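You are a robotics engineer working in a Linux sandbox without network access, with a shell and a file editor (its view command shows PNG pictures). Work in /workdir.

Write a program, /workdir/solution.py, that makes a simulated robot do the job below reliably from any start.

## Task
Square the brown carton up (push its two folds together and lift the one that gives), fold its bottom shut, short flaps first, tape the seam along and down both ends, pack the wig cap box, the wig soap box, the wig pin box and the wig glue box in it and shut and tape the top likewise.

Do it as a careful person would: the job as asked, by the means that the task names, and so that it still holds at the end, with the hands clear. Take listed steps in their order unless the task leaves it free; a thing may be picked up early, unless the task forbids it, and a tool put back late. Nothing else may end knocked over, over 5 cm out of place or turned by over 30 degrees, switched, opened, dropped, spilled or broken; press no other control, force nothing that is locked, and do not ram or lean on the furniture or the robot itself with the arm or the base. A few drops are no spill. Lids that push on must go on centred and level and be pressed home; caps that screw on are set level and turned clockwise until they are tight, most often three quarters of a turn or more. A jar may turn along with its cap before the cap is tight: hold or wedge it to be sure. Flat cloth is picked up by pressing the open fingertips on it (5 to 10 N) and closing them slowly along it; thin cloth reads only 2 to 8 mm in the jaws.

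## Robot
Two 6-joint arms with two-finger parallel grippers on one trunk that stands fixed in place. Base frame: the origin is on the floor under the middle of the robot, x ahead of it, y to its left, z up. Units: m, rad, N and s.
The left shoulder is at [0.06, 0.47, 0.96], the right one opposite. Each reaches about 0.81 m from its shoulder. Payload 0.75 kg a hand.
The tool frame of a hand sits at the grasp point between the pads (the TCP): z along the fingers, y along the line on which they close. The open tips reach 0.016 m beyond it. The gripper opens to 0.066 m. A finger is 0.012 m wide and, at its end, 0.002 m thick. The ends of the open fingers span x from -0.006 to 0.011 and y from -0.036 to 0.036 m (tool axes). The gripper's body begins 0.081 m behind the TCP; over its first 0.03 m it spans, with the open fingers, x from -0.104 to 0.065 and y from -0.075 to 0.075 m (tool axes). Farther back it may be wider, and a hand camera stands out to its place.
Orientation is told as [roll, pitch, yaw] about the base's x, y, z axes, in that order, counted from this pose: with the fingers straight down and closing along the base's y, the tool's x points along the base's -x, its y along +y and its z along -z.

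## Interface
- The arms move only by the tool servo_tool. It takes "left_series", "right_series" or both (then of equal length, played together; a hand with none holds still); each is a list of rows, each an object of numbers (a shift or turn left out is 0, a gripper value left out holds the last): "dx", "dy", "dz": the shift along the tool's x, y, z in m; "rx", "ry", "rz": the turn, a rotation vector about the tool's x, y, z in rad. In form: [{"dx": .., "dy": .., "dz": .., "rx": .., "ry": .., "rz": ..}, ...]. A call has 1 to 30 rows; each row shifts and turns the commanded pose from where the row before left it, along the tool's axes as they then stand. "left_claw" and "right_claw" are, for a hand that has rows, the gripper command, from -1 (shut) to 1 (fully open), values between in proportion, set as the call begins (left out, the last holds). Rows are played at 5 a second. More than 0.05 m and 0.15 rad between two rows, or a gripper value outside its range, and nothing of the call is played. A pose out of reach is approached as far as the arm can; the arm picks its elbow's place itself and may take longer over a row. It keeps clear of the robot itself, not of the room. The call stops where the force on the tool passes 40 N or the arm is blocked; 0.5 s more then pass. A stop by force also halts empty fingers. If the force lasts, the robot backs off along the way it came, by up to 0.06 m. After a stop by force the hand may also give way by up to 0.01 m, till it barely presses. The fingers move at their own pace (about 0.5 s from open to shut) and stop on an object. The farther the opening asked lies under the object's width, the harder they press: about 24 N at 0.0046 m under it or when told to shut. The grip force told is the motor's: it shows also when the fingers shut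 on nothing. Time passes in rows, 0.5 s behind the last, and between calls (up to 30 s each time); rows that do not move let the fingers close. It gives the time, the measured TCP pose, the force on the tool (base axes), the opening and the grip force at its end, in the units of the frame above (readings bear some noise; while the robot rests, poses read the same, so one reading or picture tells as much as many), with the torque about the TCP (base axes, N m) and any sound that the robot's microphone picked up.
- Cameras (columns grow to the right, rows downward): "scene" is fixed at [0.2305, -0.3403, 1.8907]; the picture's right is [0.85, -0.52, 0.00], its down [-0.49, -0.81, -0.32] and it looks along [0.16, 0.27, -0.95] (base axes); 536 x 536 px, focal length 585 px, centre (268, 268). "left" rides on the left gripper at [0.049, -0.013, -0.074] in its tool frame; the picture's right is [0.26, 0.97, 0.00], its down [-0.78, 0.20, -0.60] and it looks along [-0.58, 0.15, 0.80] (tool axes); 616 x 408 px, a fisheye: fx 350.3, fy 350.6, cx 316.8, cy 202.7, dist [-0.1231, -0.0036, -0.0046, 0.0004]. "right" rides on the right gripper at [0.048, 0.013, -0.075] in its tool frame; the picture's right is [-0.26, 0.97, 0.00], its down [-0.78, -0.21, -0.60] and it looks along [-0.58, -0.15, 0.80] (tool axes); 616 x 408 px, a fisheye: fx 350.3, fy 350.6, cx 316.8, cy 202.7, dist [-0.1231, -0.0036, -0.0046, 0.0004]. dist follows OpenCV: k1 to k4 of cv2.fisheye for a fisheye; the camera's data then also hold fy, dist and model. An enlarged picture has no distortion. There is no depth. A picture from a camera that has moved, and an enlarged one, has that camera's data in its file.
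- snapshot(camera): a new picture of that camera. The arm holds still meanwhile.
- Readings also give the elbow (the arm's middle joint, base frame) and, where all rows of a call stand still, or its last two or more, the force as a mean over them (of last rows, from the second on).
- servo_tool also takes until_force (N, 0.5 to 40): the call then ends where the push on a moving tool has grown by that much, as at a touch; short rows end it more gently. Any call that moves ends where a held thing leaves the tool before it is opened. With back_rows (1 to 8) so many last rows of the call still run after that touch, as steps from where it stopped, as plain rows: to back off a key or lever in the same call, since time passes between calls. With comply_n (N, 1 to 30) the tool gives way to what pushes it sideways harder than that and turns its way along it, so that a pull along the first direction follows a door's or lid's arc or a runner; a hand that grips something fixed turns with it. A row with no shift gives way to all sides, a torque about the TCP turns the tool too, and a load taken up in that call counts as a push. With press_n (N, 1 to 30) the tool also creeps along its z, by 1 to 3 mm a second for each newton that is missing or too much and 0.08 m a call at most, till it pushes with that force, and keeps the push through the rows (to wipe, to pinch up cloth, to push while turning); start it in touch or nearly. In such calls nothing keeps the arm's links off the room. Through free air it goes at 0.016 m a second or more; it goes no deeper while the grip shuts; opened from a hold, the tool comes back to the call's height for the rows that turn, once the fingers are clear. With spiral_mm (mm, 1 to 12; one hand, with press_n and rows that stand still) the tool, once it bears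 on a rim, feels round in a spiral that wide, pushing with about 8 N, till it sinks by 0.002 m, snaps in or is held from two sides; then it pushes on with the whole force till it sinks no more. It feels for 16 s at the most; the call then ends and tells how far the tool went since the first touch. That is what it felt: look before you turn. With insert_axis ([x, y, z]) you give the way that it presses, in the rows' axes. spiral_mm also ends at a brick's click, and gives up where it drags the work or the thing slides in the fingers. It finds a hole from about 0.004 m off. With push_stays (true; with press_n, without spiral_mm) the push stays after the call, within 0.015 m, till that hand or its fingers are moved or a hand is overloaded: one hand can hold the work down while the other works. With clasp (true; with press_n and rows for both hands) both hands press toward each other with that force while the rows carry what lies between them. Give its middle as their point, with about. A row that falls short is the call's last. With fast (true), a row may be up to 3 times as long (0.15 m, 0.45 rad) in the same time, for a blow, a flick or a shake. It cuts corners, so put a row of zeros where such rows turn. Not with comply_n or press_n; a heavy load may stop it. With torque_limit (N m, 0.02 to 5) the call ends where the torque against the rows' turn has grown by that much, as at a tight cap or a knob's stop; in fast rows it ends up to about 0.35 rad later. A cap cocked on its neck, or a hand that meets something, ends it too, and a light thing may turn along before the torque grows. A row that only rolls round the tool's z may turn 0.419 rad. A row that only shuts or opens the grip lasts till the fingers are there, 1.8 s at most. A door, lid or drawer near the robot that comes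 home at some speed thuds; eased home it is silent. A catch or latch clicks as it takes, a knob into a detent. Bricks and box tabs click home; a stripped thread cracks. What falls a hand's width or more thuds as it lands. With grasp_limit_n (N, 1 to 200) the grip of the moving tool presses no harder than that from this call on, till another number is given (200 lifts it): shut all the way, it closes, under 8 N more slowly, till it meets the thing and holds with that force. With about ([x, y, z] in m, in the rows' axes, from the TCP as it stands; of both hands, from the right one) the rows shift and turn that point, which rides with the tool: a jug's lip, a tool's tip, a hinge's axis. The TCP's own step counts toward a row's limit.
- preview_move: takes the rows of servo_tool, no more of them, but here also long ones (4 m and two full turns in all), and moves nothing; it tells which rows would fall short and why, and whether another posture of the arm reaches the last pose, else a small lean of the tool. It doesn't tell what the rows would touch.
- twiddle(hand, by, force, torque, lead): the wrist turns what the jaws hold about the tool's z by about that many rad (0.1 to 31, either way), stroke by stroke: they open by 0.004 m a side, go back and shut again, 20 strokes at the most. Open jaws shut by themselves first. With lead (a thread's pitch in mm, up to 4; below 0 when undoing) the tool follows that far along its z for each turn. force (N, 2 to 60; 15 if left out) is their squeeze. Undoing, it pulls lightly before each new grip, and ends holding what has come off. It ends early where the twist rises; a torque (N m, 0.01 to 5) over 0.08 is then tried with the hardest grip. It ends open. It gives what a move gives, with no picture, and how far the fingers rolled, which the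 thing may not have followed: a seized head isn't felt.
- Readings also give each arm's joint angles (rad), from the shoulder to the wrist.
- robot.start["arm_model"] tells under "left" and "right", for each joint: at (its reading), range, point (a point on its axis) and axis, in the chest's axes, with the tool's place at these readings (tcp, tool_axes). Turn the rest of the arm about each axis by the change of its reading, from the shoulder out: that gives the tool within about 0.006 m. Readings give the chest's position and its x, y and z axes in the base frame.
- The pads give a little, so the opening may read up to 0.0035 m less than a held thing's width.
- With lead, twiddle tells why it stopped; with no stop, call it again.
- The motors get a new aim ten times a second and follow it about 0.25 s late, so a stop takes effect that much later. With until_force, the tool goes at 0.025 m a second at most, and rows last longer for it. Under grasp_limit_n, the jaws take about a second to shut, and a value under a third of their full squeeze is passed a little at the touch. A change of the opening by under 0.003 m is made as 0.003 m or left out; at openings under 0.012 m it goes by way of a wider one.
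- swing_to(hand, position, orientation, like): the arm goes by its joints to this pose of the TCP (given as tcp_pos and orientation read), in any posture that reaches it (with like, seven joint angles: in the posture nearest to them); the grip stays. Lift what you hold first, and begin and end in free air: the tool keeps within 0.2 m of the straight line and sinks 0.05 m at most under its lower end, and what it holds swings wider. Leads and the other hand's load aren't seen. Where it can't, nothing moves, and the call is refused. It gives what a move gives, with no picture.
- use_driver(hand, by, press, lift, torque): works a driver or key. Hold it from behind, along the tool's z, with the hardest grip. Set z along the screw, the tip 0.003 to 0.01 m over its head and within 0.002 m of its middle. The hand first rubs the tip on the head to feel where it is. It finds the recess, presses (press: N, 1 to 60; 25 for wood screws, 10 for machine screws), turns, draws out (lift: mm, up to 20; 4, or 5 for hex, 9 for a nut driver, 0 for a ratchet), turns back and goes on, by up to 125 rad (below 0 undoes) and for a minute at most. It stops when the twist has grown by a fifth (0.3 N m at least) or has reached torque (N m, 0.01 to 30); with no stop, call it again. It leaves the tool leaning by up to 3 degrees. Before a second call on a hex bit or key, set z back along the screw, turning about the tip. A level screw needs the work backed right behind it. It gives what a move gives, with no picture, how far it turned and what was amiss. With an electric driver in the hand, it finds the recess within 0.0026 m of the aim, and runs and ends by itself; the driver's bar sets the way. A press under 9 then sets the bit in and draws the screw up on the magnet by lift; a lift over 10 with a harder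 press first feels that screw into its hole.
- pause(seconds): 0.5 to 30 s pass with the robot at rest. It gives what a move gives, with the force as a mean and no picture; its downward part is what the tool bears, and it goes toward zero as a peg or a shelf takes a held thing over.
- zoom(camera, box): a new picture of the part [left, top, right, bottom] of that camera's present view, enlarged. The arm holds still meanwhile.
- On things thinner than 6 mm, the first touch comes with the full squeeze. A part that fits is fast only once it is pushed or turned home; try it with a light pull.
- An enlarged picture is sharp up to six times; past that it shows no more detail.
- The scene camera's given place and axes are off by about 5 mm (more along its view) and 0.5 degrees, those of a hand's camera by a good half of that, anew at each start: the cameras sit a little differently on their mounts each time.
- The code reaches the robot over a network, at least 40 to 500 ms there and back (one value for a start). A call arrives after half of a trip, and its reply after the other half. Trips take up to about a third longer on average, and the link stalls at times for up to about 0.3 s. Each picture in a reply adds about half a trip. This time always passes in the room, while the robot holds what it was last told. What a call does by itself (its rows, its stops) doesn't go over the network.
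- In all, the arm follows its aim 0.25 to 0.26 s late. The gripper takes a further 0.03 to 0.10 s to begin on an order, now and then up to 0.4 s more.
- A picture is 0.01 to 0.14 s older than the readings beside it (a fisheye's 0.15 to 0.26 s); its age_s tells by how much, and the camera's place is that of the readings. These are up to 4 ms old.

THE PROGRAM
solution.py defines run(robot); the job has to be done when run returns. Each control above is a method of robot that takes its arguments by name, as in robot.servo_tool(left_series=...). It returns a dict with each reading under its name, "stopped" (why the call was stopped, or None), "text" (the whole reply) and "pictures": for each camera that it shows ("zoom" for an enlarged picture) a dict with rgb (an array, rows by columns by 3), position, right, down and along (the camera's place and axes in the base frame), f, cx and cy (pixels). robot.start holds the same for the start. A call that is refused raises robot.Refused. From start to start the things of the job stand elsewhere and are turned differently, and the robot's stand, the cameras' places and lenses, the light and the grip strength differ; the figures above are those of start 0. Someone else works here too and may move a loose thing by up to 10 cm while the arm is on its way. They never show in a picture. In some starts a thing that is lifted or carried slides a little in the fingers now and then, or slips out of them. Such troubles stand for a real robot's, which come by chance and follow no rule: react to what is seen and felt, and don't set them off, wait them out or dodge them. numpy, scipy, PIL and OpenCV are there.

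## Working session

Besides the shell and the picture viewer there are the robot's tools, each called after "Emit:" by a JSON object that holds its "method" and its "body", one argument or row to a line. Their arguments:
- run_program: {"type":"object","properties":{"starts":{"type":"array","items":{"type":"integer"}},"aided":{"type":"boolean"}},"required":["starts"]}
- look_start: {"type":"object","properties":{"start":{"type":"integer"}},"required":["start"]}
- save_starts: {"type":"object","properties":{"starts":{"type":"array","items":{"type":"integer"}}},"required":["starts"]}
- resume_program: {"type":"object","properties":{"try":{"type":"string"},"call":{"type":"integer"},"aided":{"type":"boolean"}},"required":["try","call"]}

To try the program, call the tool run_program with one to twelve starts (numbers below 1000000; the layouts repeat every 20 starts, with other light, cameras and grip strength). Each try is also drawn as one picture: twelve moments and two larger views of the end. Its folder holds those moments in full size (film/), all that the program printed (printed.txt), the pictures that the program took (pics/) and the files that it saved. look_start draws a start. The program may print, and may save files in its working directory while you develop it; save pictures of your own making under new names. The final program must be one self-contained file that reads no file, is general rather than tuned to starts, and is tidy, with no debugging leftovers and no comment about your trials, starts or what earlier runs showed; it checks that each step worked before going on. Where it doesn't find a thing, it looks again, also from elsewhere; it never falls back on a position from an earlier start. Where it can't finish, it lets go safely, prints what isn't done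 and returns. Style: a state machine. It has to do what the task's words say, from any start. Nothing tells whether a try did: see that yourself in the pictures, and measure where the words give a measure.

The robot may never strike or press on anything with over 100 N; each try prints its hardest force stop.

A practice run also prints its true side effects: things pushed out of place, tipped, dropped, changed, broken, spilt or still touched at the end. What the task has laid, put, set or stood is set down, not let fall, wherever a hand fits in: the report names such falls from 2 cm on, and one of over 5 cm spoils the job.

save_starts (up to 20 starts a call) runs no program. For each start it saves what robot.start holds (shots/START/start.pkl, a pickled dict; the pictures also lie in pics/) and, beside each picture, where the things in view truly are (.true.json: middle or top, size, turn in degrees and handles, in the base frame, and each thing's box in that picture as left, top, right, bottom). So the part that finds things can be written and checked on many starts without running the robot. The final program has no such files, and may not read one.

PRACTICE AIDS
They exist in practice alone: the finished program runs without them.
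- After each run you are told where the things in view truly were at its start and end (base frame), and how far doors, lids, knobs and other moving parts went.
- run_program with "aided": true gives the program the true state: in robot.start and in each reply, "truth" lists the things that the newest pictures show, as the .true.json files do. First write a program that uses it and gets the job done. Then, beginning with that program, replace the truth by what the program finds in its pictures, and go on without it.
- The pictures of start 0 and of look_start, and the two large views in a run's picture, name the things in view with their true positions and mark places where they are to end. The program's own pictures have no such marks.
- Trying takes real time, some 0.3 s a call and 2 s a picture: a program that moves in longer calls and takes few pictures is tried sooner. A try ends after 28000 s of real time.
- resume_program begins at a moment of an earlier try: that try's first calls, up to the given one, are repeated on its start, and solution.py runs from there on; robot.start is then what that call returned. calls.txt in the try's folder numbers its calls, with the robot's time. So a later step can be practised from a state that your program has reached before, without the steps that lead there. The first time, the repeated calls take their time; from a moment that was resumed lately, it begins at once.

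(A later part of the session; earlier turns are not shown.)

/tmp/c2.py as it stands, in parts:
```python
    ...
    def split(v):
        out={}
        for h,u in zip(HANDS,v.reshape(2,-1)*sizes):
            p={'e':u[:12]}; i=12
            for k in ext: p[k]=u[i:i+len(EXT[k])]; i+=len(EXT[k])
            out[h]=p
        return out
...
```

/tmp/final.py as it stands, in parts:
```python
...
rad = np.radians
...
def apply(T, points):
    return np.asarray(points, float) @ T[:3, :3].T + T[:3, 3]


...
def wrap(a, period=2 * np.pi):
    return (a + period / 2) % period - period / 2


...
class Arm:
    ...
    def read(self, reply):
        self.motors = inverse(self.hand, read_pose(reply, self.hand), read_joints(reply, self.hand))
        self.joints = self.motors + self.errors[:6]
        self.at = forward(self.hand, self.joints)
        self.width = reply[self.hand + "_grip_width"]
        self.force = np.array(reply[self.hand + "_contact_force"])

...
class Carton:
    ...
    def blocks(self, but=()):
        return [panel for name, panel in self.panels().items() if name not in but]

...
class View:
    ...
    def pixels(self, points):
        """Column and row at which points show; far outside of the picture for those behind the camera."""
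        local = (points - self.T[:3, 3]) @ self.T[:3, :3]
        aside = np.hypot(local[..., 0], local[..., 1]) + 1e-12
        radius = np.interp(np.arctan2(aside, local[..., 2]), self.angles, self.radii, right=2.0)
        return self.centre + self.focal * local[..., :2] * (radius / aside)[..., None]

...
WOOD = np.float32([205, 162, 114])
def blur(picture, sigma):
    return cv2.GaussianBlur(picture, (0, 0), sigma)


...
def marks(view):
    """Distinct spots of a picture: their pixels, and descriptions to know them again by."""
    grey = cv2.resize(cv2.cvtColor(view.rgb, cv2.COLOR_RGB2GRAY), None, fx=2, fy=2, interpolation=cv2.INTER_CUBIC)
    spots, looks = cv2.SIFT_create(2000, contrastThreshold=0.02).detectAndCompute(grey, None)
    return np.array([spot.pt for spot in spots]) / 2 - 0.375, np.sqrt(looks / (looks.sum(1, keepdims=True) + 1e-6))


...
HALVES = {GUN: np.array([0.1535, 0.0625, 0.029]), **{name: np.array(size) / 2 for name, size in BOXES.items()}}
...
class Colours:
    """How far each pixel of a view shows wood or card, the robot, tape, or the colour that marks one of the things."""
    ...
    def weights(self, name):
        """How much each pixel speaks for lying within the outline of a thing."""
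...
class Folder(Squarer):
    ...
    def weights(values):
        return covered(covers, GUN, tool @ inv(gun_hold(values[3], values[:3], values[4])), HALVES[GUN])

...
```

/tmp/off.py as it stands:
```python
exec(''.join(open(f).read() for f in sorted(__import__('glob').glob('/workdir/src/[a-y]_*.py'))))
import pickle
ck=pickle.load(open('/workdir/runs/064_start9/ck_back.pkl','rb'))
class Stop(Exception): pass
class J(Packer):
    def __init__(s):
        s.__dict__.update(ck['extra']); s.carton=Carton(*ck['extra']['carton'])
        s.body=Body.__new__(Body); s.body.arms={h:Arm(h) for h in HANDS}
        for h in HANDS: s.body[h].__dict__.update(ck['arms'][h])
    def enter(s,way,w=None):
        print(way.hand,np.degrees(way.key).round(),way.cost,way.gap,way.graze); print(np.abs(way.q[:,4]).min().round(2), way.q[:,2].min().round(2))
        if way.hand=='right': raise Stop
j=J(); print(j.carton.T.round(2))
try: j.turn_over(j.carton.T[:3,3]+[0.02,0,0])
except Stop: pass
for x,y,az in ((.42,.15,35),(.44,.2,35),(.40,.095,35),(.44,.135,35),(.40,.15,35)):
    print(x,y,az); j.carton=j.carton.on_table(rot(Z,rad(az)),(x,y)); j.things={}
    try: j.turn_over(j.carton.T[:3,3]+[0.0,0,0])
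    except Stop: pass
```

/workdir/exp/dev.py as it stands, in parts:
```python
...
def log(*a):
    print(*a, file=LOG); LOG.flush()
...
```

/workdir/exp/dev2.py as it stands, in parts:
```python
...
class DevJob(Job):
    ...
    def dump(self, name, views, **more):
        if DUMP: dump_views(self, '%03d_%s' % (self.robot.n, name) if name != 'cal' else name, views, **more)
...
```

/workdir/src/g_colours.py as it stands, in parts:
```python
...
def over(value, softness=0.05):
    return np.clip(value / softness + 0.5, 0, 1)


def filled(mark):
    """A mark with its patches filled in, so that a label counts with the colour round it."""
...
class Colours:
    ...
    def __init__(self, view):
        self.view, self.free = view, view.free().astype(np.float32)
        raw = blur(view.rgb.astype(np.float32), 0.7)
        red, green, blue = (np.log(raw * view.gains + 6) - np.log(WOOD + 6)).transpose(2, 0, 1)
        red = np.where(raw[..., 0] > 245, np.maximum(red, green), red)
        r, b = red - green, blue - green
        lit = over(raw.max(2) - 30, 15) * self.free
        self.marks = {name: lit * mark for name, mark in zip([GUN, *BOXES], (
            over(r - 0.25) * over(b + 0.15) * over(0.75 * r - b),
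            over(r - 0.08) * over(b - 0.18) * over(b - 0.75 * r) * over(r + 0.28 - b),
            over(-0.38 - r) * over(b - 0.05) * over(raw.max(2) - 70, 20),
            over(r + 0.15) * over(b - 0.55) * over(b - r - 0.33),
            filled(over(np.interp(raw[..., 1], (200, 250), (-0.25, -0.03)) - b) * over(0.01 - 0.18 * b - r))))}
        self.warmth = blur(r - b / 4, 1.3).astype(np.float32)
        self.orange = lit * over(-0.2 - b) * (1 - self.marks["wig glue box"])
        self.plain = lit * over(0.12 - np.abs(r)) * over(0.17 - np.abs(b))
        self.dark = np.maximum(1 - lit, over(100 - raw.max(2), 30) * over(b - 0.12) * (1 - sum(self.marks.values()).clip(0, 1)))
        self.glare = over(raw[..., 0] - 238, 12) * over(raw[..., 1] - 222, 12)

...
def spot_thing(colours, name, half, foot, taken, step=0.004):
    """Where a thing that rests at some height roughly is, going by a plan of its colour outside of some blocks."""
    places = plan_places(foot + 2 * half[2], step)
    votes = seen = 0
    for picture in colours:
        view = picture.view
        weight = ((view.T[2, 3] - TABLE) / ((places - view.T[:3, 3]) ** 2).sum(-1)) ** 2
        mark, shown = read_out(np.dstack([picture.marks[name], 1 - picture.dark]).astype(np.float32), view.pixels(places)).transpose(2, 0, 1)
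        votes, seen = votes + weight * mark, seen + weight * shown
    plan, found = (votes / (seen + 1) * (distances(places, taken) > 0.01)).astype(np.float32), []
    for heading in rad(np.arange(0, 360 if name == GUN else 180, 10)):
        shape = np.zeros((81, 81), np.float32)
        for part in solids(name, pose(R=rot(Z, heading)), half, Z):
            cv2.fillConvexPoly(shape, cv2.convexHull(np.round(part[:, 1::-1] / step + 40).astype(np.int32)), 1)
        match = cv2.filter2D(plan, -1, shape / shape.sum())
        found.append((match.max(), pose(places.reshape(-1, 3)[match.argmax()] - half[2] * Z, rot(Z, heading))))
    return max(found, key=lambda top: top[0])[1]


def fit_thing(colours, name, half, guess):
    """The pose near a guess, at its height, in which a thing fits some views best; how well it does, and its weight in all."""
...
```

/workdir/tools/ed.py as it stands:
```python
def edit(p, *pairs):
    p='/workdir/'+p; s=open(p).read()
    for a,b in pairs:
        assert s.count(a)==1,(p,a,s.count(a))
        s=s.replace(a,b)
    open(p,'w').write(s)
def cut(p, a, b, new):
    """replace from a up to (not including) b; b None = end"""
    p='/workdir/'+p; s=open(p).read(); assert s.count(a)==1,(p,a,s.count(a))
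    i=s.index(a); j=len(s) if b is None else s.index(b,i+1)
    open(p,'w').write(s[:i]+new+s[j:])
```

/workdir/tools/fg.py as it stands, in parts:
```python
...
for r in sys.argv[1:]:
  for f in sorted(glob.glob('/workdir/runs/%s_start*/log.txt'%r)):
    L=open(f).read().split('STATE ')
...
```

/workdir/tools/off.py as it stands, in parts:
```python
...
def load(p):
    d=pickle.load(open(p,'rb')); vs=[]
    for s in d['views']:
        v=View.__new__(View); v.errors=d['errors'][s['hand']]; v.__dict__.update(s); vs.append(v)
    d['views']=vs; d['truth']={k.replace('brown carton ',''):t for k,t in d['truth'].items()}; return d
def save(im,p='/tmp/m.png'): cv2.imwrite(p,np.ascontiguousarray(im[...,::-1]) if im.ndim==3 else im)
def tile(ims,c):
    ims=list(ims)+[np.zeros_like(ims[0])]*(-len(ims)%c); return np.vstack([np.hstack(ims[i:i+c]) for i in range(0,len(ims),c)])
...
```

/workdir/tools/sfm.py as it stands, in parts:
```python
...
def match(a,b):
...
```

View /tmp/a116.png

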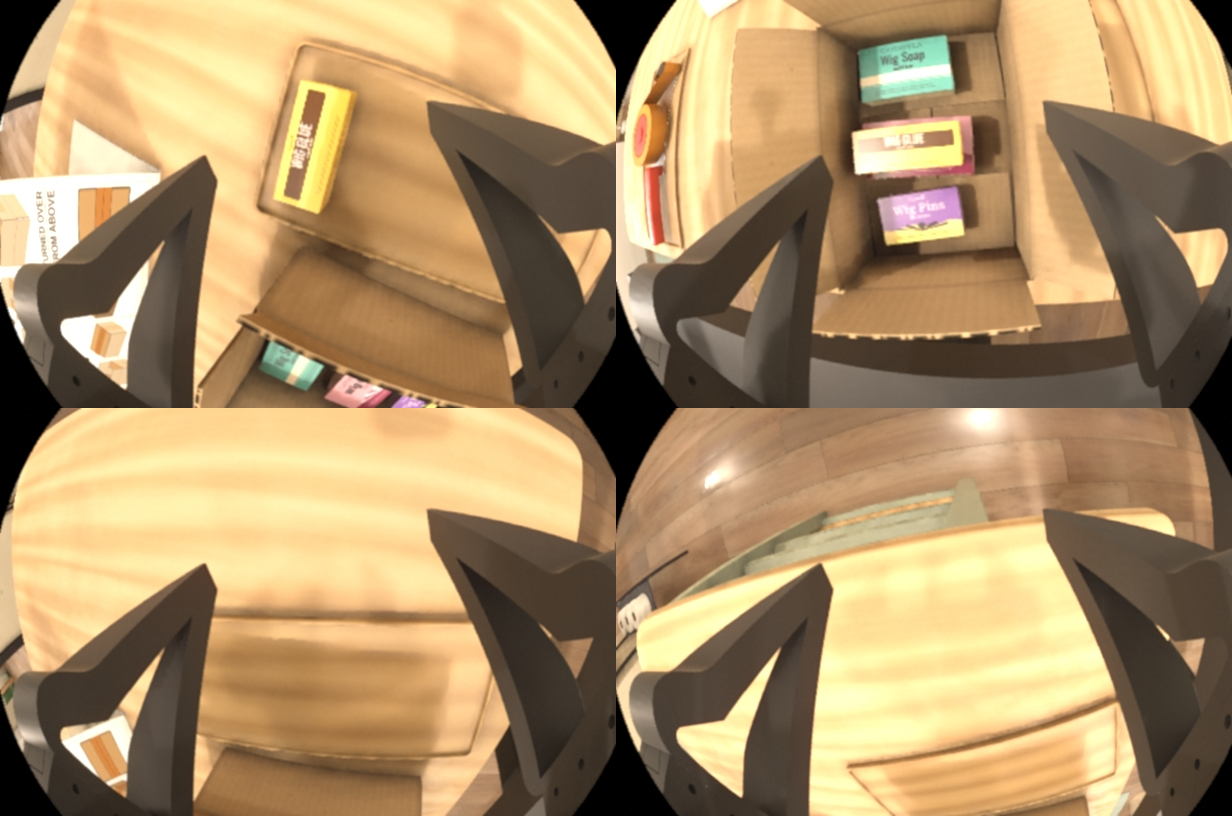

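```bash
cd /workdir && cat > tools/fq.py <<'E'
import re,glob,sys,collections
import numpy as np
rows=[]
for f in sorted(glob.glob('runs/1[01][0-9]_*/log.txt')):
    st=None
    for l in open(f):
        if l.startswith('STATE'): st=l.split()[1]
        m=re.match(r'\s+FOUND (.*?) (-?\d+),(-?\d+),(-?\d+) y(-?\d+) q(-?[\d.]+) \| true (-?\d+),(-?\d+),(-?\d+)',l)
        if m:
            g=m.groups(); e=np.hypot(int(g[1])-int(g[6]),int(g[2])-int(g[7]))
            rows.append((f.split('/')[1],st,g[0],float(g[5]),e,int(g[8])))
print(len(rows))
by=collections.defaultdict(list)
for r in rows: by[r[1],r[2],r[4]<15].append(r)
for k in sorted(by,key=str):
    q=np.array([r[3] for r in by[k]])
    o=sorted(by[k],key=lambda r:r[3]*(1 if k[2] else -1))[:4]
    print(k,len(q),'pct',np.percentile(q,[0,5,50,100]).round(2),[(r[0],r[3],int(r[4])) for r in o])
E
python3 tools/fq.py | cut -c1-260
```

```text
1379
('count', 'wig cap box', np.False_) 1 pct [0. 0. 0. 0.] [('104_start62', 0.0, 80)]
('count', 'wig cap box', np.True_) 47 pct [0.22 0.31 0.52 0.87] [('105_start71', 0.22, 3), ('105_start60', 0.3, 1), ('113_start114', 0.3, 2), ('113_start112', 0.33, 6)]
('count', 'wig glue box', np.False_) 50 pct [-0.03  0.    0.    0.31] [('104_start61', 0.31, 15), ('104_start66', 0.31, 24), ('100_start30', 0.29, 15), ('113_start83', 0.24, 35)]
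('count', 'wig glue box', np.True_) 33 pct [0.09 0.13 0.3  0.45] [('113_start113', 0.09, 8), ('113_start116', 0.1, 2), ('100_start28', 0.15, 12), ('100_start25', 0.16, 1)]
('count', 'wig pin box', np.False_) 1 pct [0.46 0.46 0.46 0.46] [('113_start83', 0.46, 24)]
('count', 'wig pin box', np.True_) 47 pct [0.3  0.31 0.4  0.53] [('101_start38', 0.3, 5), ('105_start60', 0.31, 2), ('105_start71', 0.31, 5), ('101_start39', 0.32, 3)]
('count', 'wig soap box', np.True_) 48 pct [0.68 0.71 0.74 0.79] [('100_start34', 0.68, 0), ('104_start61', 0.7, 5), ('100_start26', 0.71, 4), ('100_start34', 0.71, 2)]
('fetch', 'red tape gun', np.False_) 29 pct [0.53 0.54 0.69 0.81] [('104_start59', 0.81, 16), ('104_start73', 0.8, 17), ('105_start72', 0.8, 21), ('113_start112', 0.79, 21)]
('fetch', 'red tape gun', np.True_) 178 pct [0.39 0.64 0.91 0.95] [('101_start39', 0.39, 12), ('101_start39', 0.42, 6), ('101_start39', 0.46, 6), ('105_start71', 0.51, 10)]
('pack', 'wig cap box', np.True_) 104 pct [0.21 0.3  0.55 0.88] [('101_start39', 0.21, 2), ('100_start26', 0.26, 1), ('105_start71', 0.27, 4), ('113_start114', 0.28, 1)]
('pack', 'wig glue box', np.False_) 27 pct [-0.08  0.    0.    0.53] [('104_start61', 0.53, 29), ('100_start28', 0.0, 655), ('113_start116', 0.0, 724), ('113_start116', 0.0, 724)]
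('pack', 'wig glue box', np.True_) 104 pct [-0.03  0.22  0.74  0.92] [('100_start28', -0.03, 8), ('101_start44', 0.12, 4), ('113_start113', 0.14, 3), ('105_start60', 0.17, 2)]
('pack', 'wig pin box', np.False_) 6 pct [0.25 0.27 0.49 0.5 ] [('100_start26', 0.5, 20), ('100_start26', 0.5, 21), ('100_start26', 0.49, 20), ('100_start26', 0.49, 20)]
('pack', 'wig pin box', np.True_) 104 pct [0.33 0.43 0.55 0.74] [('105_start71', 0.33, 5), ('105_start60', 0.39, 6), ('105_start71', 0.4, 5), ('100_start28', 0.42, 8)]
('pack', 'wig soap box', np.True_) 96 pct [0.58 0.6  0.75 0.82] [('100_start21', 0.58, 1), ('100_start34', 0.59, 1), ('100_start34', 0.59, 1), ('101_start39', 0.59, 1)]
('put_back', 'red tape gun', np.True_) 101 pct [0.62 0.84 0.93 0.95] [('113_start83', 0.62, 5), ('113_start83', 0.63, 6), ('105_start83', 0.73, 6), ('105_start83', 0.83, 6)]
('survey', 'red tape gun', np.False_) 11 pct [-0.04 -0.04  0.    2.72] [('103_start36', 2.72, 18), ('112_start116', 2.54, 18), ('113_start119', 1.38, 20), ('105_start97', 0.18, 17)]
('survey', 'red tape gun', np.True_) 76 pct [0.67 0.71 0.9  3.5 ] [('105_start71', 0.67, 7), ('101_start39', 0.7, 4), ('104_start63', 0.7, 6), ('112_start83', 0.7, 7)]
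('survey', 'wig cap box', np.False_) 1 pct [0.95 0.95 0.95 0.95] [('104_start77', 0.95, 24)]
('survey', 'wig cap box', np.True_) 78 pct [0.22 0.28 0.48 1.4 ] [('100_start26', 0.22, 1), ('105_start71', 0.25, 5), ('112_start116', 0.25, 3), ('113_start116', 0.25, 3)]
('survey', 'wig glue box', np.True_) 79 pct [0.34 0.42 0.73 0.89] [('100_start28', 0.34, 8), ('101_start39', 0.37, 3), ('100_start30', 0.41, 3), ('103_start40', 0.41, 6)]
('survey', 'wig pin box', np.False_) 9 pct [0.15 0.19 0.27 0.38] [('105_start64', 0.38, 17), ('112_start115', 0.37, 36), ('104_start69', 0.35, 30), ('101_start31', 0.27, 31)]
('survey', 'wig pin box', np.True_) 70 pct [0.23 0.3  0.4  0.49] [('100_start34', 0.23, 1), ('105_start51', 0.27, 4), ('105_start60', 0.28, 5), ('101_start44', 0.3, 1)]
('survey', 'wig soap box', np.True_) 79 pct [0.44 0.61 0.73 0.82] [('105_start71', 0.44, 4), ('103_start40', 0.54, 5), ('105_start60', 0.58, 5), ('101_start38', 0.59, 9)]
```

```bash
cd /workdir && for d in runs/10[45]_start* runs/113_start*; do echo -n "${d#runs/}: "; awk '/^STATE/{st=substr($2,1,1)} /FOUND wig glue/{for(i=1;i<=NF;i++) if($i ~ /^q/) printf "%s%s ", st, substr($i,2)}' $d/log.txt; echo; done; grep -n "def tcheck" -A22 exp/*.py tools/*.py | head -60; cat tools/off.py | head -40
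```

```text
104_start51: s0.74 
104_start54: s0.73 p0.82 p0.90 c0.19 
104_start59: s0.79 p0.81 p0.59 c0.37 
104_start61: s0.78 p0.85 p0.53 p0.58 p0.48 c0.31 
104_start62: s0.81 p0.80 p0.66 c0.22 
104_start63: s0.51 p0.30 p0.74 c0.12 c0.00 c0.02 c0.00 
104_start66: s0.76 p0.87 p0.82 c0.31 
104_start68: s0.80 p0.80 p0.57 c0.37 
104_start69: s0.73 p0.88 p0.85 c0.30 
104_start70: s0.82 p0.83 p0.65 c0.39 
104_start73: s0.77 p0.89 p0.92 c0.36 
104_start77: s0.67 p0.87 p0.90 c0.34 
105_start51: s0.74 p0.85 p0.85 c0.26 
105_start58: s0.79 p0.84 p0.85 c0.04 p0.78 p0.89 c0.35 
105_start60: s0.42 p0.17 p0.61 p-0.08 p0.52 p0.68 p0.62 p0.45 c0.03 c0.00 c0.00 c0.00 
105_start64: s0.76 p0.81 p0.69 c0.26 
105_start65: s0.56 p0.82 p0.88 c0.24 
105_start71: s0.57 p0.25 p0.82 c0.21 
105_start72: s0.78 p0.85 p0.82 c0.32 
105_start83: s0.47 p0.40 p0.69 c0.06 c0.00 c0.00 c0.00 
105_start86: s0.87 p0.88 p0.86 c0.42 
105_start90: s0.82 p0.84 p0.72 c0.31 
105_start93: s0.79 p0.82 p0.78 c0.32 
105_start97: 
113_start112: s0.60 p0.28 p0.76 c0.42 
113_start113: s0.44 p0.14 p0.46 c0.09 c0.00 c0.00 c0.00 
113_start114: s0.56 p0.36 p0.74 c0.07 c0.00 c0.01 c0.00 
113_start115: s0.77 p0.81 p0.86 c0.20 
113_start116: s0.62 p0.76 p0.58 c0.10 c0.00 c0.14 p0.00 p0.00 p0.00 p0.00 p0.00 p0.00 p0.00 p0.00 p0.00 p0.00 p0.00 p0.00 p0.00 p0.00 p0.00 p0.00 p0.00 p0.00 p0.00 p0.00 p0.00 p0.00 p0.00 p0.00 
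113_start117: s0.74 p0.88 p0.29 p0.62 p0.85 c0.22 
113_start118: s0.75 p0.85 p0.87 c0.22 
113_start119: s0.77 p0.86 p0.59 c0.40 
113_start64: s0.75 p0.81 p0.61 c0.28 
113_start83: s0.46 p0.22 p0.66 c0.24 p0.35 p0.68 c0.10 c0.00 c0.00 c0.00 
113_start86: s0.85 p0.90 p0.74 c0.36 
113_start97: s0.57 p0.40 p0.83 c0.37 
exp/dev2.py:65:    def tcheck(self, name, T, q, colours):
exp/dev2.py-66-        t = self.robot.fresh.get(name) or self.robot.truth.get(name)
exp/dev2.py-67-        log('  FOUND', name, I_(T[:3, 3] * 1000), 'y%.0f q%.2f' % (np.degrees(np.arctan2(T[1, 0], T[0, 0])), q), '| true %s y%s t%s' % (I_(np.array(t['centre']) * 1000), t['yaw'], t.get('tilt')) if t else '')
exp/dev2.py-68-        if len(colours) < 3: self.dump(name.split()[1], [c.view for c in colours], name_=name, T=T)
exp/dev2.py-69-    def hcheck(self, views, values, q):
exp/dev2.py-70-        log('  HELD', I_(values[:3] * 1000), I_(np.degrees(values[3:])), 'q%.2f' % q); self.dump('held', views, tool=self.body['left'].at); self.gcheck('held')
exp/dev2.py-71-    def gcheck(self, tag):
exp/dev2.py-72-        if self.aided() and 'red tape gun' in self.robot.truth: gcheck(self, tag)
exp/dev2.py-73-        else: log('  ' + self.hands(tag))
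exp/dev2.py-74-    def bcheck(self, name, tag):
exp/dev2.py-75-        t = self.robot.truth.get(name)
exp/dev2.py-76-        log('  ' + self.hands(tag), '| %s in carton %s in tool %s yaw %s tilt %s' % ('' if name in self.robot.fresh else 'OLD', I_(apply(inv(self.carton.T), t['centre']) * 1000), I_(apply(inv(self.body['right'].at), t['centre']) * 1000), t['yaw'], t.get('tilt')) if t else '')
exp/dev2.py-77-    def may(self, state):
exp/dev2.py-78-        return Job.may(self, state) and not (STOP and STOP(self, state))
exp/dev2.py-79-    def give_up(self, trouble):
exp/dev2.py-80-        log('GIVE UP', self.state, trouble)
exp/dev2.py-81-        if not (STOP and STOP(self, self.state)): Job.give_up(self, trouble)
exp/dev2.py-82-def run(robot):
exp/dev2.py-83-    j = DevJob(robot)
exp/dev2.py-84-    try: j.run()
exp/dev2.py-85-    except Exception as e:
exp/dev2.py-86-        import traceback; log(traceback.format_exc()); print('FAILED', repr(e))
exp/dev2.py-87-    log('END', j.state, 'taped', j.taped, j.unpacked, 't%.0f' % j.robot.t); print('END', j.state, j.taped, len(j.unpacked))
# offline access to the sources and to dumped views
import sys,glob,pickle,time
exec(''.join(open(f).read() for f in sorted(glob.glob('/workdir/src/[a-y]_*.py'))))
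np.set_printoptions(precision=3,suppress=True,linewidth=200)
def load(p):
    d=pickle.load(open(p,'rb')); vs=[]
    for s in d['views']:
        v=View.__new__(View); v.errors=d['errors'][s['hand']]; v.__dict__.update(s); vs.append(v)
    d['views']=vs; d['truth']={k.replace('brown carton ',''):t for k,t in d['truth'].items()}; return d
def save(im,p='/tmp/m.png'): cv2.imwrite(p,np.ascontiguousarray(im[...,::-1]) if im.ndim==3 else im)
def tile(ims,c):
    ims=list(ims)+[np.zeros_like(ims[0])]*(-len(ims)%c); return np.vstack([np.hstack(ims[i:i+c]) for i in range(0,len(ims),c)])
def draw(v,blocks,col=(0,255,0),im=None):
    im=v.rgb.copy() if im is None else im; p,s=rims(blocks,v.T[:3,3]); ok=in_sight(p,v.T[:3,3],blocks)
    for a in v.pixels(p[ok]): cv2.circle(im,tuple(int(x*8) for x in a),6,col,-1,cv2.LINE_AA,3)
    return im
def kdiff(a,b):
    return '%s az %.1f co %.1f fl %s'%(((a.T[:3,3]-b.T[:3,3])*1000).round(1),np.degrees(wrap(np.arctan2(a.T[1,0],a.T[0,0])-np.arctan2(b.T[1,0],b.T[0,0]))),np.degrees(a.corner-b.corner),np.degrees(a.flaps-b.flaps)[4:].round())
def cal(s):
    f=(glob.glob('/workdir/keep/d*/%d_v_cal.pkl'%s)+glob.glob('/workdir/keep/cal_%d.pkl'%s))[0]; d=load(f)
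    G={h:white_balance([v for v in d['views'] if v.hand==h]) for h in HANDS}
    for v in d['views']: v.gains=G[v.hand]
    return d
def tpose(t): return pose(t['centre'],rot(Z,rad(t['yaw'])))
def tdiff(a,b,period=360): return '%s %.1f'%(((a[:3,3]-b[:3,3])*1000).round(1),np.degrees(wrap(np.arctan2(a[1,0],a[0,0])-np.arctan2(b[1,0],b[0,0]),rad(period))))
```

```bash
cd /workdir && ls runs/113_start113/v_*glue* runs/105_start60/v_*glue* runs/113_start83/v_*glue* runs/113_start114/v_*glue* runs/105_start71/v_*glue* 2>&1 | tr '\n' ' '; cat > /tmp/g1.py <<'E'
exec(open('/workdir/tools/off.py').read())
fs=sys.argv[1:]
out=[]
name='wig glue box'
for f in fs:
    d=load(f); v=d['views'][0]; c=Colours(v)
    T=d['T']; p=v.pixels(T[:3,3][None])[0]
    x,y=int(np.clip(p[0]-110,0,616-220)),int(np.clip(p[1]-90,0,408-180))
    w=c.weights(name)
    wi=np.dstack([np.clip(-w,0,1),np.clip(w,0,1),0*w])*255
    mi=np.dstack([c.marks[name]]*3)*255
    out.append(np.hstack([a[y:y+180,x:x+220].astype(np.uint8) for a in (v.rgb,mi,wi)]))
save(tile(out,2))
E
```

```text
runs/105_start60/v_500_glue.pkl runs/105_start60/v_505_glue.pkl runs/105_start60/v_519_glue.pkl runs/105_start60/v_523_glue.pkl runs/105_start60/v_528_glue.pkl runs/105_start60/v_542_glue.pkl runs/105_start60/v_548_glue.pkl runs/105_start60/v_561_glue.pkl runs/105_start60/v_565_glue.pkl runs/105_start60/v_569_glue.pkl runs/105_start60/v_573_glue.pkl runs/105_start71/v_424_glue.pkl runs/105_start71/v_429_glue.pkl runs/105_start71/v_442_glue.pkl runs/113_start113/v_398_glue.pkl runs/113_start113/v_404_glue.pkl runs/113_start113/v_417_glue.pkl runs/113_start113/v_421_glue.pkl runs/113_start113/v_425_glue.pkl runs/113_start113/v_429_glue.pkl runs/113_start114/v_400_glue.pkl runs/113_start114/v_406_glue.pkl runs/113_start114/v_419_glue.pkl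 runs/113_start114/v_423_glue.pkl runs/113_start114/v_427_glue.pkl runs/113_start114/v_431_glue.pkl runs/113_start83/v_441_glue.pkl runs/113_start83/v_447_glue.pkl runs/113_start83/v_458_glue.pkl runs/113_start83/v_464_glue.pkl runs/113_start83/v_470_glue.pkl runs/113_start83/v_483_glue.pkl runs/113_start83/v_487_glue.pkl runs/113_start83/v_491_glue.pkl runs/113_start83/v_495_glue.pkl 
```

```bash
cd /workdir && python3 /tmp/g1.py runs/113_start113/v_398_glue.pkl runs/113_start113/v_417_glue.pkl runs/105_start60/v_500_glue.pkl runs/105_start60/v_561_glue.pkl runs/113_start83/v_441_glue.pkl runs/113_start83/v_483_glue.pkl runs/113_start114/v_400_glue.pkl runs/113_start114/v_419_glue.pkl runs/113_start116/v_420_glue.pkl runs/113_start116/v_412_glue.pkl
```

```text
(no output)
```

View /tmp/m.png

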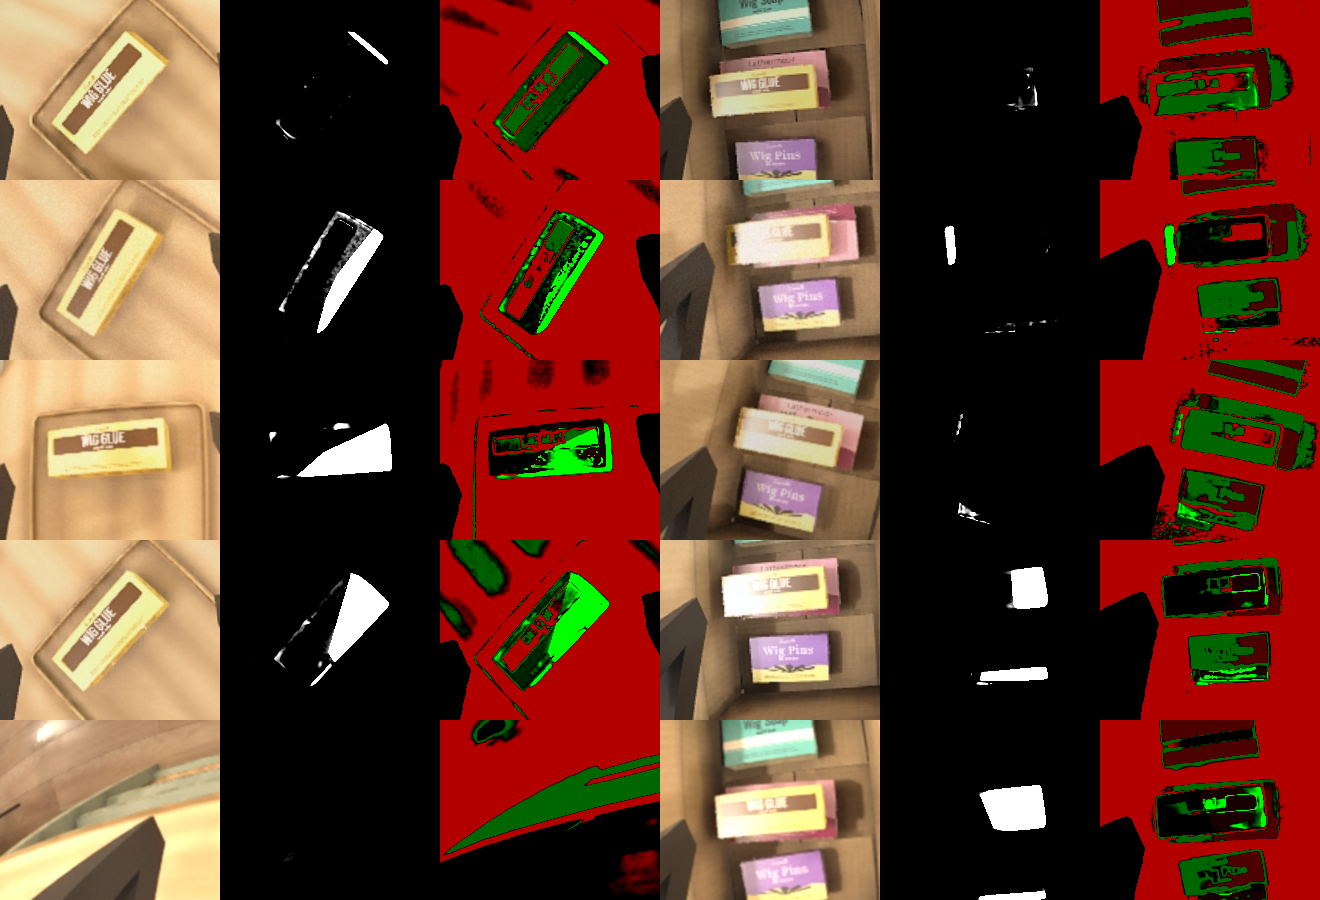

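```bash
cd /workdir && cat > /tmp/g2.py <<'E'
exec(open('/workdir/tools/off.py').read())
import matplotlib
E
python3 -c "import matplotlib" ; cat > /tmp/g2.py <<'E'
exec(open('/workdir/tools/off.py').read())
name='wig glue box'; half=HALVES[name]
for f in sys.argv[1:]:
    d=load(f); v=d['views'][0]
    T=d['T']
    raw=blur(v.rgb.astype(np.float32),0.7)
    red,green,blue=(np.log(raw*v.gains+6)-np.log(WOOD+6)).transpose(2,0,1)
    def stats(pts):
        p=v.pixels(apply(T,pts)).round().astype(int); p=p[(p[:,0]>0)&(p[:,0]<616)&(p[:,1]>0)&(p[:,1]<408)]
        a=np.c_[raw[p[:,1],p[:,0]],(red-green)[p[:,1],p[:,0]],(blue-green)[p[:,1],p[:,0]]]
        return a
    xs=np.linspace(-.035,.035,15)
    o=[]
    for y in (-0.011,0.011):
        a=stats(np.c_[xs,xs*0+y,xs*0+half[2]]); o.append(np.median(a,0))
    top=max(o,key=lambda a:a[1])
    a=stats(np.r_[np.c_[xs,xs*0+.05,xs*0-half[2]],np.c_[xs,xs*0-.05,xs*0-half[2]]])
    print(f[5:],'gains',v.gains.round(2),'top',top.round(2),'around',np.median(a,0).round(2))
E
python3 /tmp/g2.py runs/113_start113/v_398_glue.pkl runs/113_start113/v_417_glue.pkl runs/105_start60/v_500_glue.pkl runs/105_start60/v_561_glue.pkl runs/113_start83/v_441_glue.pkl runs/113_start83/v_483_glue.pkl runs/113_start114/v_400_glue.pkl runs/113_start114/v_419_glue.pkl runs/113_start116/v_392_glue.pkl runs/113_start116/v_412_glue.pkl runs/105_start71/v_424_glue.pkl; grep -n "WOOD" src/*.py
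```

```text
113_start113/v_398_glue.pkl gains [1.   0.96 0.95] top [237.38 239.9  177.16  -0.2    0.03] around [223.26 177.14 126.69   0.02  -0.  ]
113_start113/v_417_glue.pkl gains [1.   0.96 0.95] top [213.92 210.5  141.18  -0.17  -0.06] around [123.17 120.41 122.7   -0.06   0.19]
105_start60/v_500_glue.pkl gains [1.07 1.06 0.99] top [244.67 233.21 159.55  -0.17  -0.11] around [232.94 188.   136.51  -0.01  -0.03]
105_start60/v_561_glue.pkl gains [1.07 1.06 0.99] top [240.86 207.21 221.78  -0.11   0.23] around [155.98 117.13  87.83   0.02  -0.01]
113_start83/v_441_glue.pkl gains [0.98 0.96 0.97] top [246.35 236.72 147.65  -0.17  -0.13] around [234.76 186.32 127.8    0.02  -0.02]
113_start83/v_483_glue.pkl gains [0.98 0.96 0.97] top [198.4  153.33 178.2   -0.04   0.22] around [134.48 102.47  67.19   0.05  -0.03]
113_start114/v_400_glue.pkl gains [1.01 1.03 0.97] top [241.25 239.84 160.56  -0.24  -0.11] around [225.64 182.34 132.9   -0.04  -0.03]
113_start114/v_419_glue.pkl gains [1.01 1.03 0.97] top [222.56 188.13 202.09  -0.08   0.18] around [114.18  90.11  64.54  -0.02  -0.02]
113_start116/v_392_glue.pkl gains [1.04 1.1  1.13] top [254.57 228.82  99.24  -0.18  -0.46] around [230.71 178.01 118.22  -0.03  -0.05]
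113_start116/v_412_glue.pkl gains [1.04 1.1  1.13] top [254.79 254.95 192.21  -0.28   0.08] around [184.53 191.41 202.31  -0.28   0.29]
105_start71/v_424_glue.pkl gains [1.06 1.04 0.97] top [254.87 254.83 184.09  -0.21  -0.05] around [254.83 246.45 176.14  -0.18  -0.05]
src/e_eyes.py:65:WOOD = np.float32([205, 162, 114])
src/e_eyes.py:80:    return WOOD / np.median(pixels[(pixels.max(1) > 110) & (pixels.max(1) < 240)], 0).astype(np.float32)
src/g_colours.py:33:        red, green, blue = (np.log(raw * view.gains + 6) - np.log(WOOD + 6)).transpose(2, 0, 1)Traceback (most recent call last):
  File "<string>", line 1, in <module>
    import matplotlib
ModuleNotFoundError: No module named 'matplotlib'
```

```bash
cd /workdir && cp -r src keep/src_113 && python3 - <<'E'
exec(open('/workdir/tools/ed.py').read())
edit('src/g_colours.py',
("""        red = np.where(raw[..., 0] > 245, np.maximum(red, green), red)
        r, b = red - green, blue - green
""","""        r, b = np.where(raw[..., 0] > 245, np.maximum(red - green, 0), red - green), blue - green
        yellow = over(np.interp(raw[..., 1], (200, 250), (-0.25, -0.03)) - b) * over(0.01 - 0.18 * b - r)
        washed_out = over(green - red - 0.12) * over(0.08 - b) * over(250 - raw[..., 0], 3) * over(raw[..., 1] - 170, 20)
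"""),
("""            filled(over(np.interp(raw[..., 1], (200, 250), (-0.25, -0.03)) - b) * over(0.01 - 0.18 * b - r))))}""",
"""            filled(np.maximum(yellow, washed_out))))}"""))
E
cat > tools/eg.py <<'E'
# offline check of the box finder on dumped views: eg.py SRCDIR NAME RUNS...
import sys,glob,pickle,time,re
srcdir,key=sys.argv[1:3]
exec(open('/workdir/tools/off.py').read().replace('/workdir/src/','/workdir/'+srcdir+'/'))
name='wig %s box'%key; half=HALVES[name]
res={}
for run in sys.argv[3:]:
  for dd in sorted(glob.glob('/workdir/runs/%s_start*'%run)):
    states=[(int(m.group(2)),m.group(1)) for m in re.finditer(r'STATE (\w+) \[(\d+)',open(dd+'/log.txt').read())]
    for f in sorted(glob.glob(dd+'/v_*_%s.pkl'%key)):
        n=int(f.split('_')[-2]); st=[s for c,s in states if c<n][-1]
        d=load(f); t=d['truth'].get(name)
        if t is None: continue
        c=[Colours(v) for v in d['views']]; foot=d['T'][2,3]-half[2]
        g=spot_thing(c,name,half,foot,[])
        share=0
        if isinstance(g,tuple): share,g=g
        T,q,_=fit_thing(c,name,half,g)
        e=np.linalg.norm(T[:2,3]-t['centre'][:2])*1000
        a=np.degrees(wrap(np.arctan2(T[1,0],T[0,0])-rad(t['yaw']),np.pi))
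        res[f[14:]]=(st,q,e,a,share,foot)
pickle.dump(res,open('/tmp/eg_%s_%s.pkl'%(srcdir.replace('/','_'),key),'wb'))
E
python3 - <<'E'
exec(open('/workdir/tools/ed.py').read())
edit('/workdir/src/g_colours.py',
("""    \"\"\"Where a thing that rests at some height roughly is, going by a plan of its colour outside of some blocks.\"\"\"""",
"""    \"\"\"The share of its colour, and the pose, where a thing that rests at some height shows best outside of some blocks.\"\"\""""),
("    return max(found, key=lambda top: top[0])[1]","    return max(found, key=lambda top: top[0])"))
E
(time python3 tools/eg.py src glue 104 105 113) 2>&1 | tail -4 & python3 tools/eg.py keep/src_113 glue 104 105 113; wait
python3 - <<'E'
import pickle
a=pickle.load(open('/tmp/eg_keep_src_113_glue.pkl','rb'));b=pickle.load(open('/tmp/eg_src_glue.pkl','rb'))
for k in a:
    x,y=a[k],b[k]
    if (x[1]<0.5 or y[1]<0.5 or abs(x[2]-y[2])>2) and (max(x[1],y[1])>0.03): print(k.replace('_glue.pkl',''),x[0],'old q%.2f e%.0f a%.0f'%x[1:4],' new q%.2f e%.0f a%.0f s%.2f'%y[1:5])
E
```

```text
real	0m34.342s
user	0m33.713s
sys	0m0.274s
104_start54/v_428 count old q0.19 e3 a1  new q0.20 e2 a1 s0.00
104_start59/v_430 count old q0.37 e7 a-5  new q0.38 e7 a-5 s0.00
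104_start61/v_431 pack old q0.48 e1 a-1  new q0.49 e1 a-1 s0.00
104_start61/v_444 count old q0.31 e16 a1  new q0.31 e16 a1 s0.00
104_start62/v_442 count old q0.22 e10 a1  new q0.22 e10 a0 s0.00
104_start63/v_405 pack old q0.30 e7 a-1  new q0.34 e7 a0 s0.00
104_start63/v_424 count old q0.12 e73 a6  new q0.14 e71 a5 s0.00
104_start63/v_428 count old q0.00 e802 a-68  new q0.86 e447 a80 s0.00
104_start63/v_432 count old q0.02 e518 a7  new q0.87 e448 a74 s0.00
104_start66/v_451 count old q0.31 e25 a3  new q0.31 e22 a0 s0.00
104_start68/v_417 count old q0.37 e8 a1  new q0.38 e8 a2 s0.00
104_start69/v_495 count old q0.30 e6 a-3  new q0.30 e6 a-3 s0.00
104_start70/v_606 count old q0.39 e4 a-6  new q0.46 e3 a-3 s0.00
104_start73/v_415 count old q0.36 e6 a-1  new q0.37 e7 a-1 s0.00
104_start77/v_433 count old q0.34 e4 a1  new q0.36 e4 a1 s0.00
105_start51/v_429 count old q0.26 e9 a-5  new q0.29 e4 a0 s0.00
105_start58/v_453 count old q0.04 e405 a-3  new q0.04 e405 a-3 s0.00
105_start58/v_478 count old q0.35 e7 a-2  new q0.50 e7 a-2 s0.00
105_start60/v_500 pack old q0.17 e3 a1  new q0.56 e3 a1 s0.00
105_start60/v_505 pack old q0.63 e27 a1  new q0.77 e7 a-0 s0.00
105_start60/v_519 pack old q-0.08 e48 a-75  new q0.12 e3 a1 s0.00
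105_start60/v_523 pack old q0.52 e6 a15  new q0.62 e176 a85 s0.00
105_start60/v_548 pack old q0.45 e3 a0  new q0.45 e3 a0 s0.00
105_start60/v_561 count old q0.03 e29 a-59  new q0.34 e502 a-85 s0.00
105_start60/v_565 count old q0.00 e735 a-64  new q0.57 e433 a14 s0.00
105_start64/v_427 count old q0.26 e4 a-2  new q0.26 e4 a-2 s0.00
105_start65/v_421 count old q0.24 e2 a0  new q0.26 e2 a0 s0.00
105_start71/v_424 pack old q0.25 e5 a0  new q0.25 e5 a0 s0.00
105_start71/v_442 count old q0.21 e3 a-9  new q0.22 e3 a1 s0.00
105_start72/v_400 count old q0.32 e10 a-4  new q0.46 e5 a2 s0.00
105_start83/v_462 pack old q0.40 e7 a0  new q0.73 e7 a0 s0.00
105_start83/v_481 count old q0.06 e85 a33  new q0.29 e360 a-90 s0.00
105_start83/v_485 count old q0.00 e798 a-68  new q0.34 e460 a-90 s0.00
105_start83/v_489 count old q0.00 e798 a-68  new q0.37 e445 a83 s0.00
105_start86/v_527 count old q0.42 e12 a-1  new q0.42 e12 a-1 s0.00
105_start90/v_416 count old q0.31 e9 a-7  new q0.36 e4 a2 s0.00
105_start93/v_421 count old q0.32 e9 a-6  new q0.35 e7 a-0 s0.00
113_start112/v_385 pack old q0.28 e6 a0  new q0.28 e5 a-0 s0.00
113_start112/v_403 count old q0.42 e7 a0  new q0.42 e7 a0 s0.00
113_start113/v_398 pack old q0.14 e3 a-1  new q0.76 e3 a-1 s0.00
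113_start113/v_404 pack old q0.47 e4 a0  new q0.89 e3 a-0 s0.00
113_start113/v_417 count old q0.09 e8 a-1  new q0.36 e8 a-1 s0.00
113_start114/v_400 pack old q0.36 e2 a-0  new q0.74 e2 a-0 s0.00
113_start114/v_419 count old q0.07 e38 a-84  new q0.12 e38 a-90 s0.00
113_start115/v_416 count old q0.20 e4 a0  new q0.20 e4 a-2 s0.00
113_start116/v_412 count old q0.10 e2 a0  new q0.11 e2 a0 s0.00
113_start116/v_420 count old q0.14 e523 a-88  new q0.14 e687 a-74 s0.00
113_start116/v_426 pack old q0.00 e725 a-65  new q0.27 e777 a78 s0.00
113_start116/v_452 pack old q0.00 e725 a-65  new q0.03 e470 a46 s0.00
113_start116/v_490 pack old q0.00 e725 a-65  new q0.03 e378 a68 s0.00
113_start116/v_568 pack old q0.00 e725 a-65  new q0.04 e378 a69 s0.00
113_start117/v_403 pack old q0.34 e2 a0  new q0.37 e2 a0 s0.00
113_start117/v_435 count old q0.22 e6 a-1  new q0.24 e6 a-1 s0.00
113_start118/v_416 count old q0.22 e12 a-7  new q0.28 e11 a-2 s0.00
113_start119/v_413 count old q0.40 e8 a-1  new q0.53 e8 a2 s0.00
113_start64/v_470 count old q0.28 e5 a-11  new q0.29 e3 a-7 s0.00
113_start83/v_441 pack old q0.22 e8 a0  new q0.39 e8 a0 s0.00
113_start83/v_458 count old q0.24 e36 a-3  new q0.30 e36 a-3 s0.00
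113_start83/v_464 pack old q0.35 e7 a0  new q0.74 e7 a0 s0.00
113_start83/v_483 count old q0.10 e26 a-79  new q0.31 e4 a-4 s0.00
113_start83/v_487 count old q0.00 e799 a-69  new q0.19 e444 a-83 s0.00
113_start83/v_491 count old q0.00 e799 a-69  new q0.24 e445 a83 s0.00
113_start86/v_424 count old q0.36 e7 a-1  new q0.36 e6 a0 s0.00
113_start97/v_406 pack old q0.40 e1 a-1  new q0.40 e2 a-1 s0.00
113_start97/v_424 count old q0.37 e4 a1  new q0.38 e4 a1 s0.00Traceback (most recent call last):
  File "<stdin>", line 2, in <module>
  File "<string>", line 2, in edit
FileNotFoundError: [Errno 2] No such file or directory: '/workdir//workdir/src/g_colours.py'
```

```bash
cd /workdir && cat > /tmp/g3.py <<'E'
exec(open('/workdir/tools/off.py').read())
out=[]
name='wig glue box'
for f in sys.argv[1:]:
    d=load('/workdir/runs/'+f+'_glue.pkl'); v=d['views'][0]; c=Colours(v)
    im=v.rgb.copy(); m=c.marks[name]>0.5
    raw=blur(v.rgb.astype(np.float32),0.7)
    red,green,blue=(np.log(raw*v.gains+6)-np.log(WOOD+6)).transpose(2,0,1)
    print(f,m.sum(),np.median(np.dstack([raw,red-green,blue-green])[m],0))
    cv2.drawContours(im,cv2.findContours(m.astype(np.uint8),cv2.RETR_EXTERNAL,cv2.CHAIN_APPROX_SIMPLE)[0],-1,(0,0,255),1)
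    out.append(cv2.resize(im,None,fx=.7,fy=.7,interpolation=cv2.INTER_AREA))
save(tile(out,3))
E
python3 /tmp/g3.py 104_start63/v_428 105_start60/v_523 105_start60/v_561 105_start83/v_485 113_start116/v_426 113_start83/v_487; grep -n "def fixed" -A12 src/*.py
```

```text
104_start63/v_428 77352 [237.276 219.182 172.967  -0.141   0.028]
105_start60/v_523 29122 [238.859 220.133 172.216  -0.137   0.034]
105_start60/v_561 3487 [241.276 220.842 170.709  -0.135   0.026]
105_start83/v_485 16904 [218.961 202.87  155.034  -0.138   0.066]
113_start116/v_426 20 [241.344 205.454 147.791  -0.133   0.036]
113_start83/v_487 2518 [226.299 209.346 158.605  -0.135   0.07 ]
src/m_hands.py:37:    def fixed(self, but=()):
src/m_hands.py-38-        """The trunk and the known things, as blocks."""
src/m_hands.py-39-        return TRUNK + [part for name, thing in self.things.items() if name not in but for part in parts(name, *thing)]
src/m_hands.py-40-
src/m_hands.py-41-    def arm(self, hand):
src/m_hands.py-42-        """An arm with what it holds, as blocks."""
src/m_hands.py-43-        arm = self.body[hand]
src/m_hands.py-44-        return arm_blocks(hand, arm.joints, arm.width) + [(arm.at @ pose(ball[:3]), np.full(3, 0.85 * ball[3])) for ball in self.loads[hand]]
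src/m_hands.py-45-
src/m_hands.py-46-    def holds(self, hand):
src/m_hands.py-47-        return len(self.loads[hand]) > 0
src/m_hands.py-48-
src/m_hands.py-49-    def obstacles(self, hand):
```

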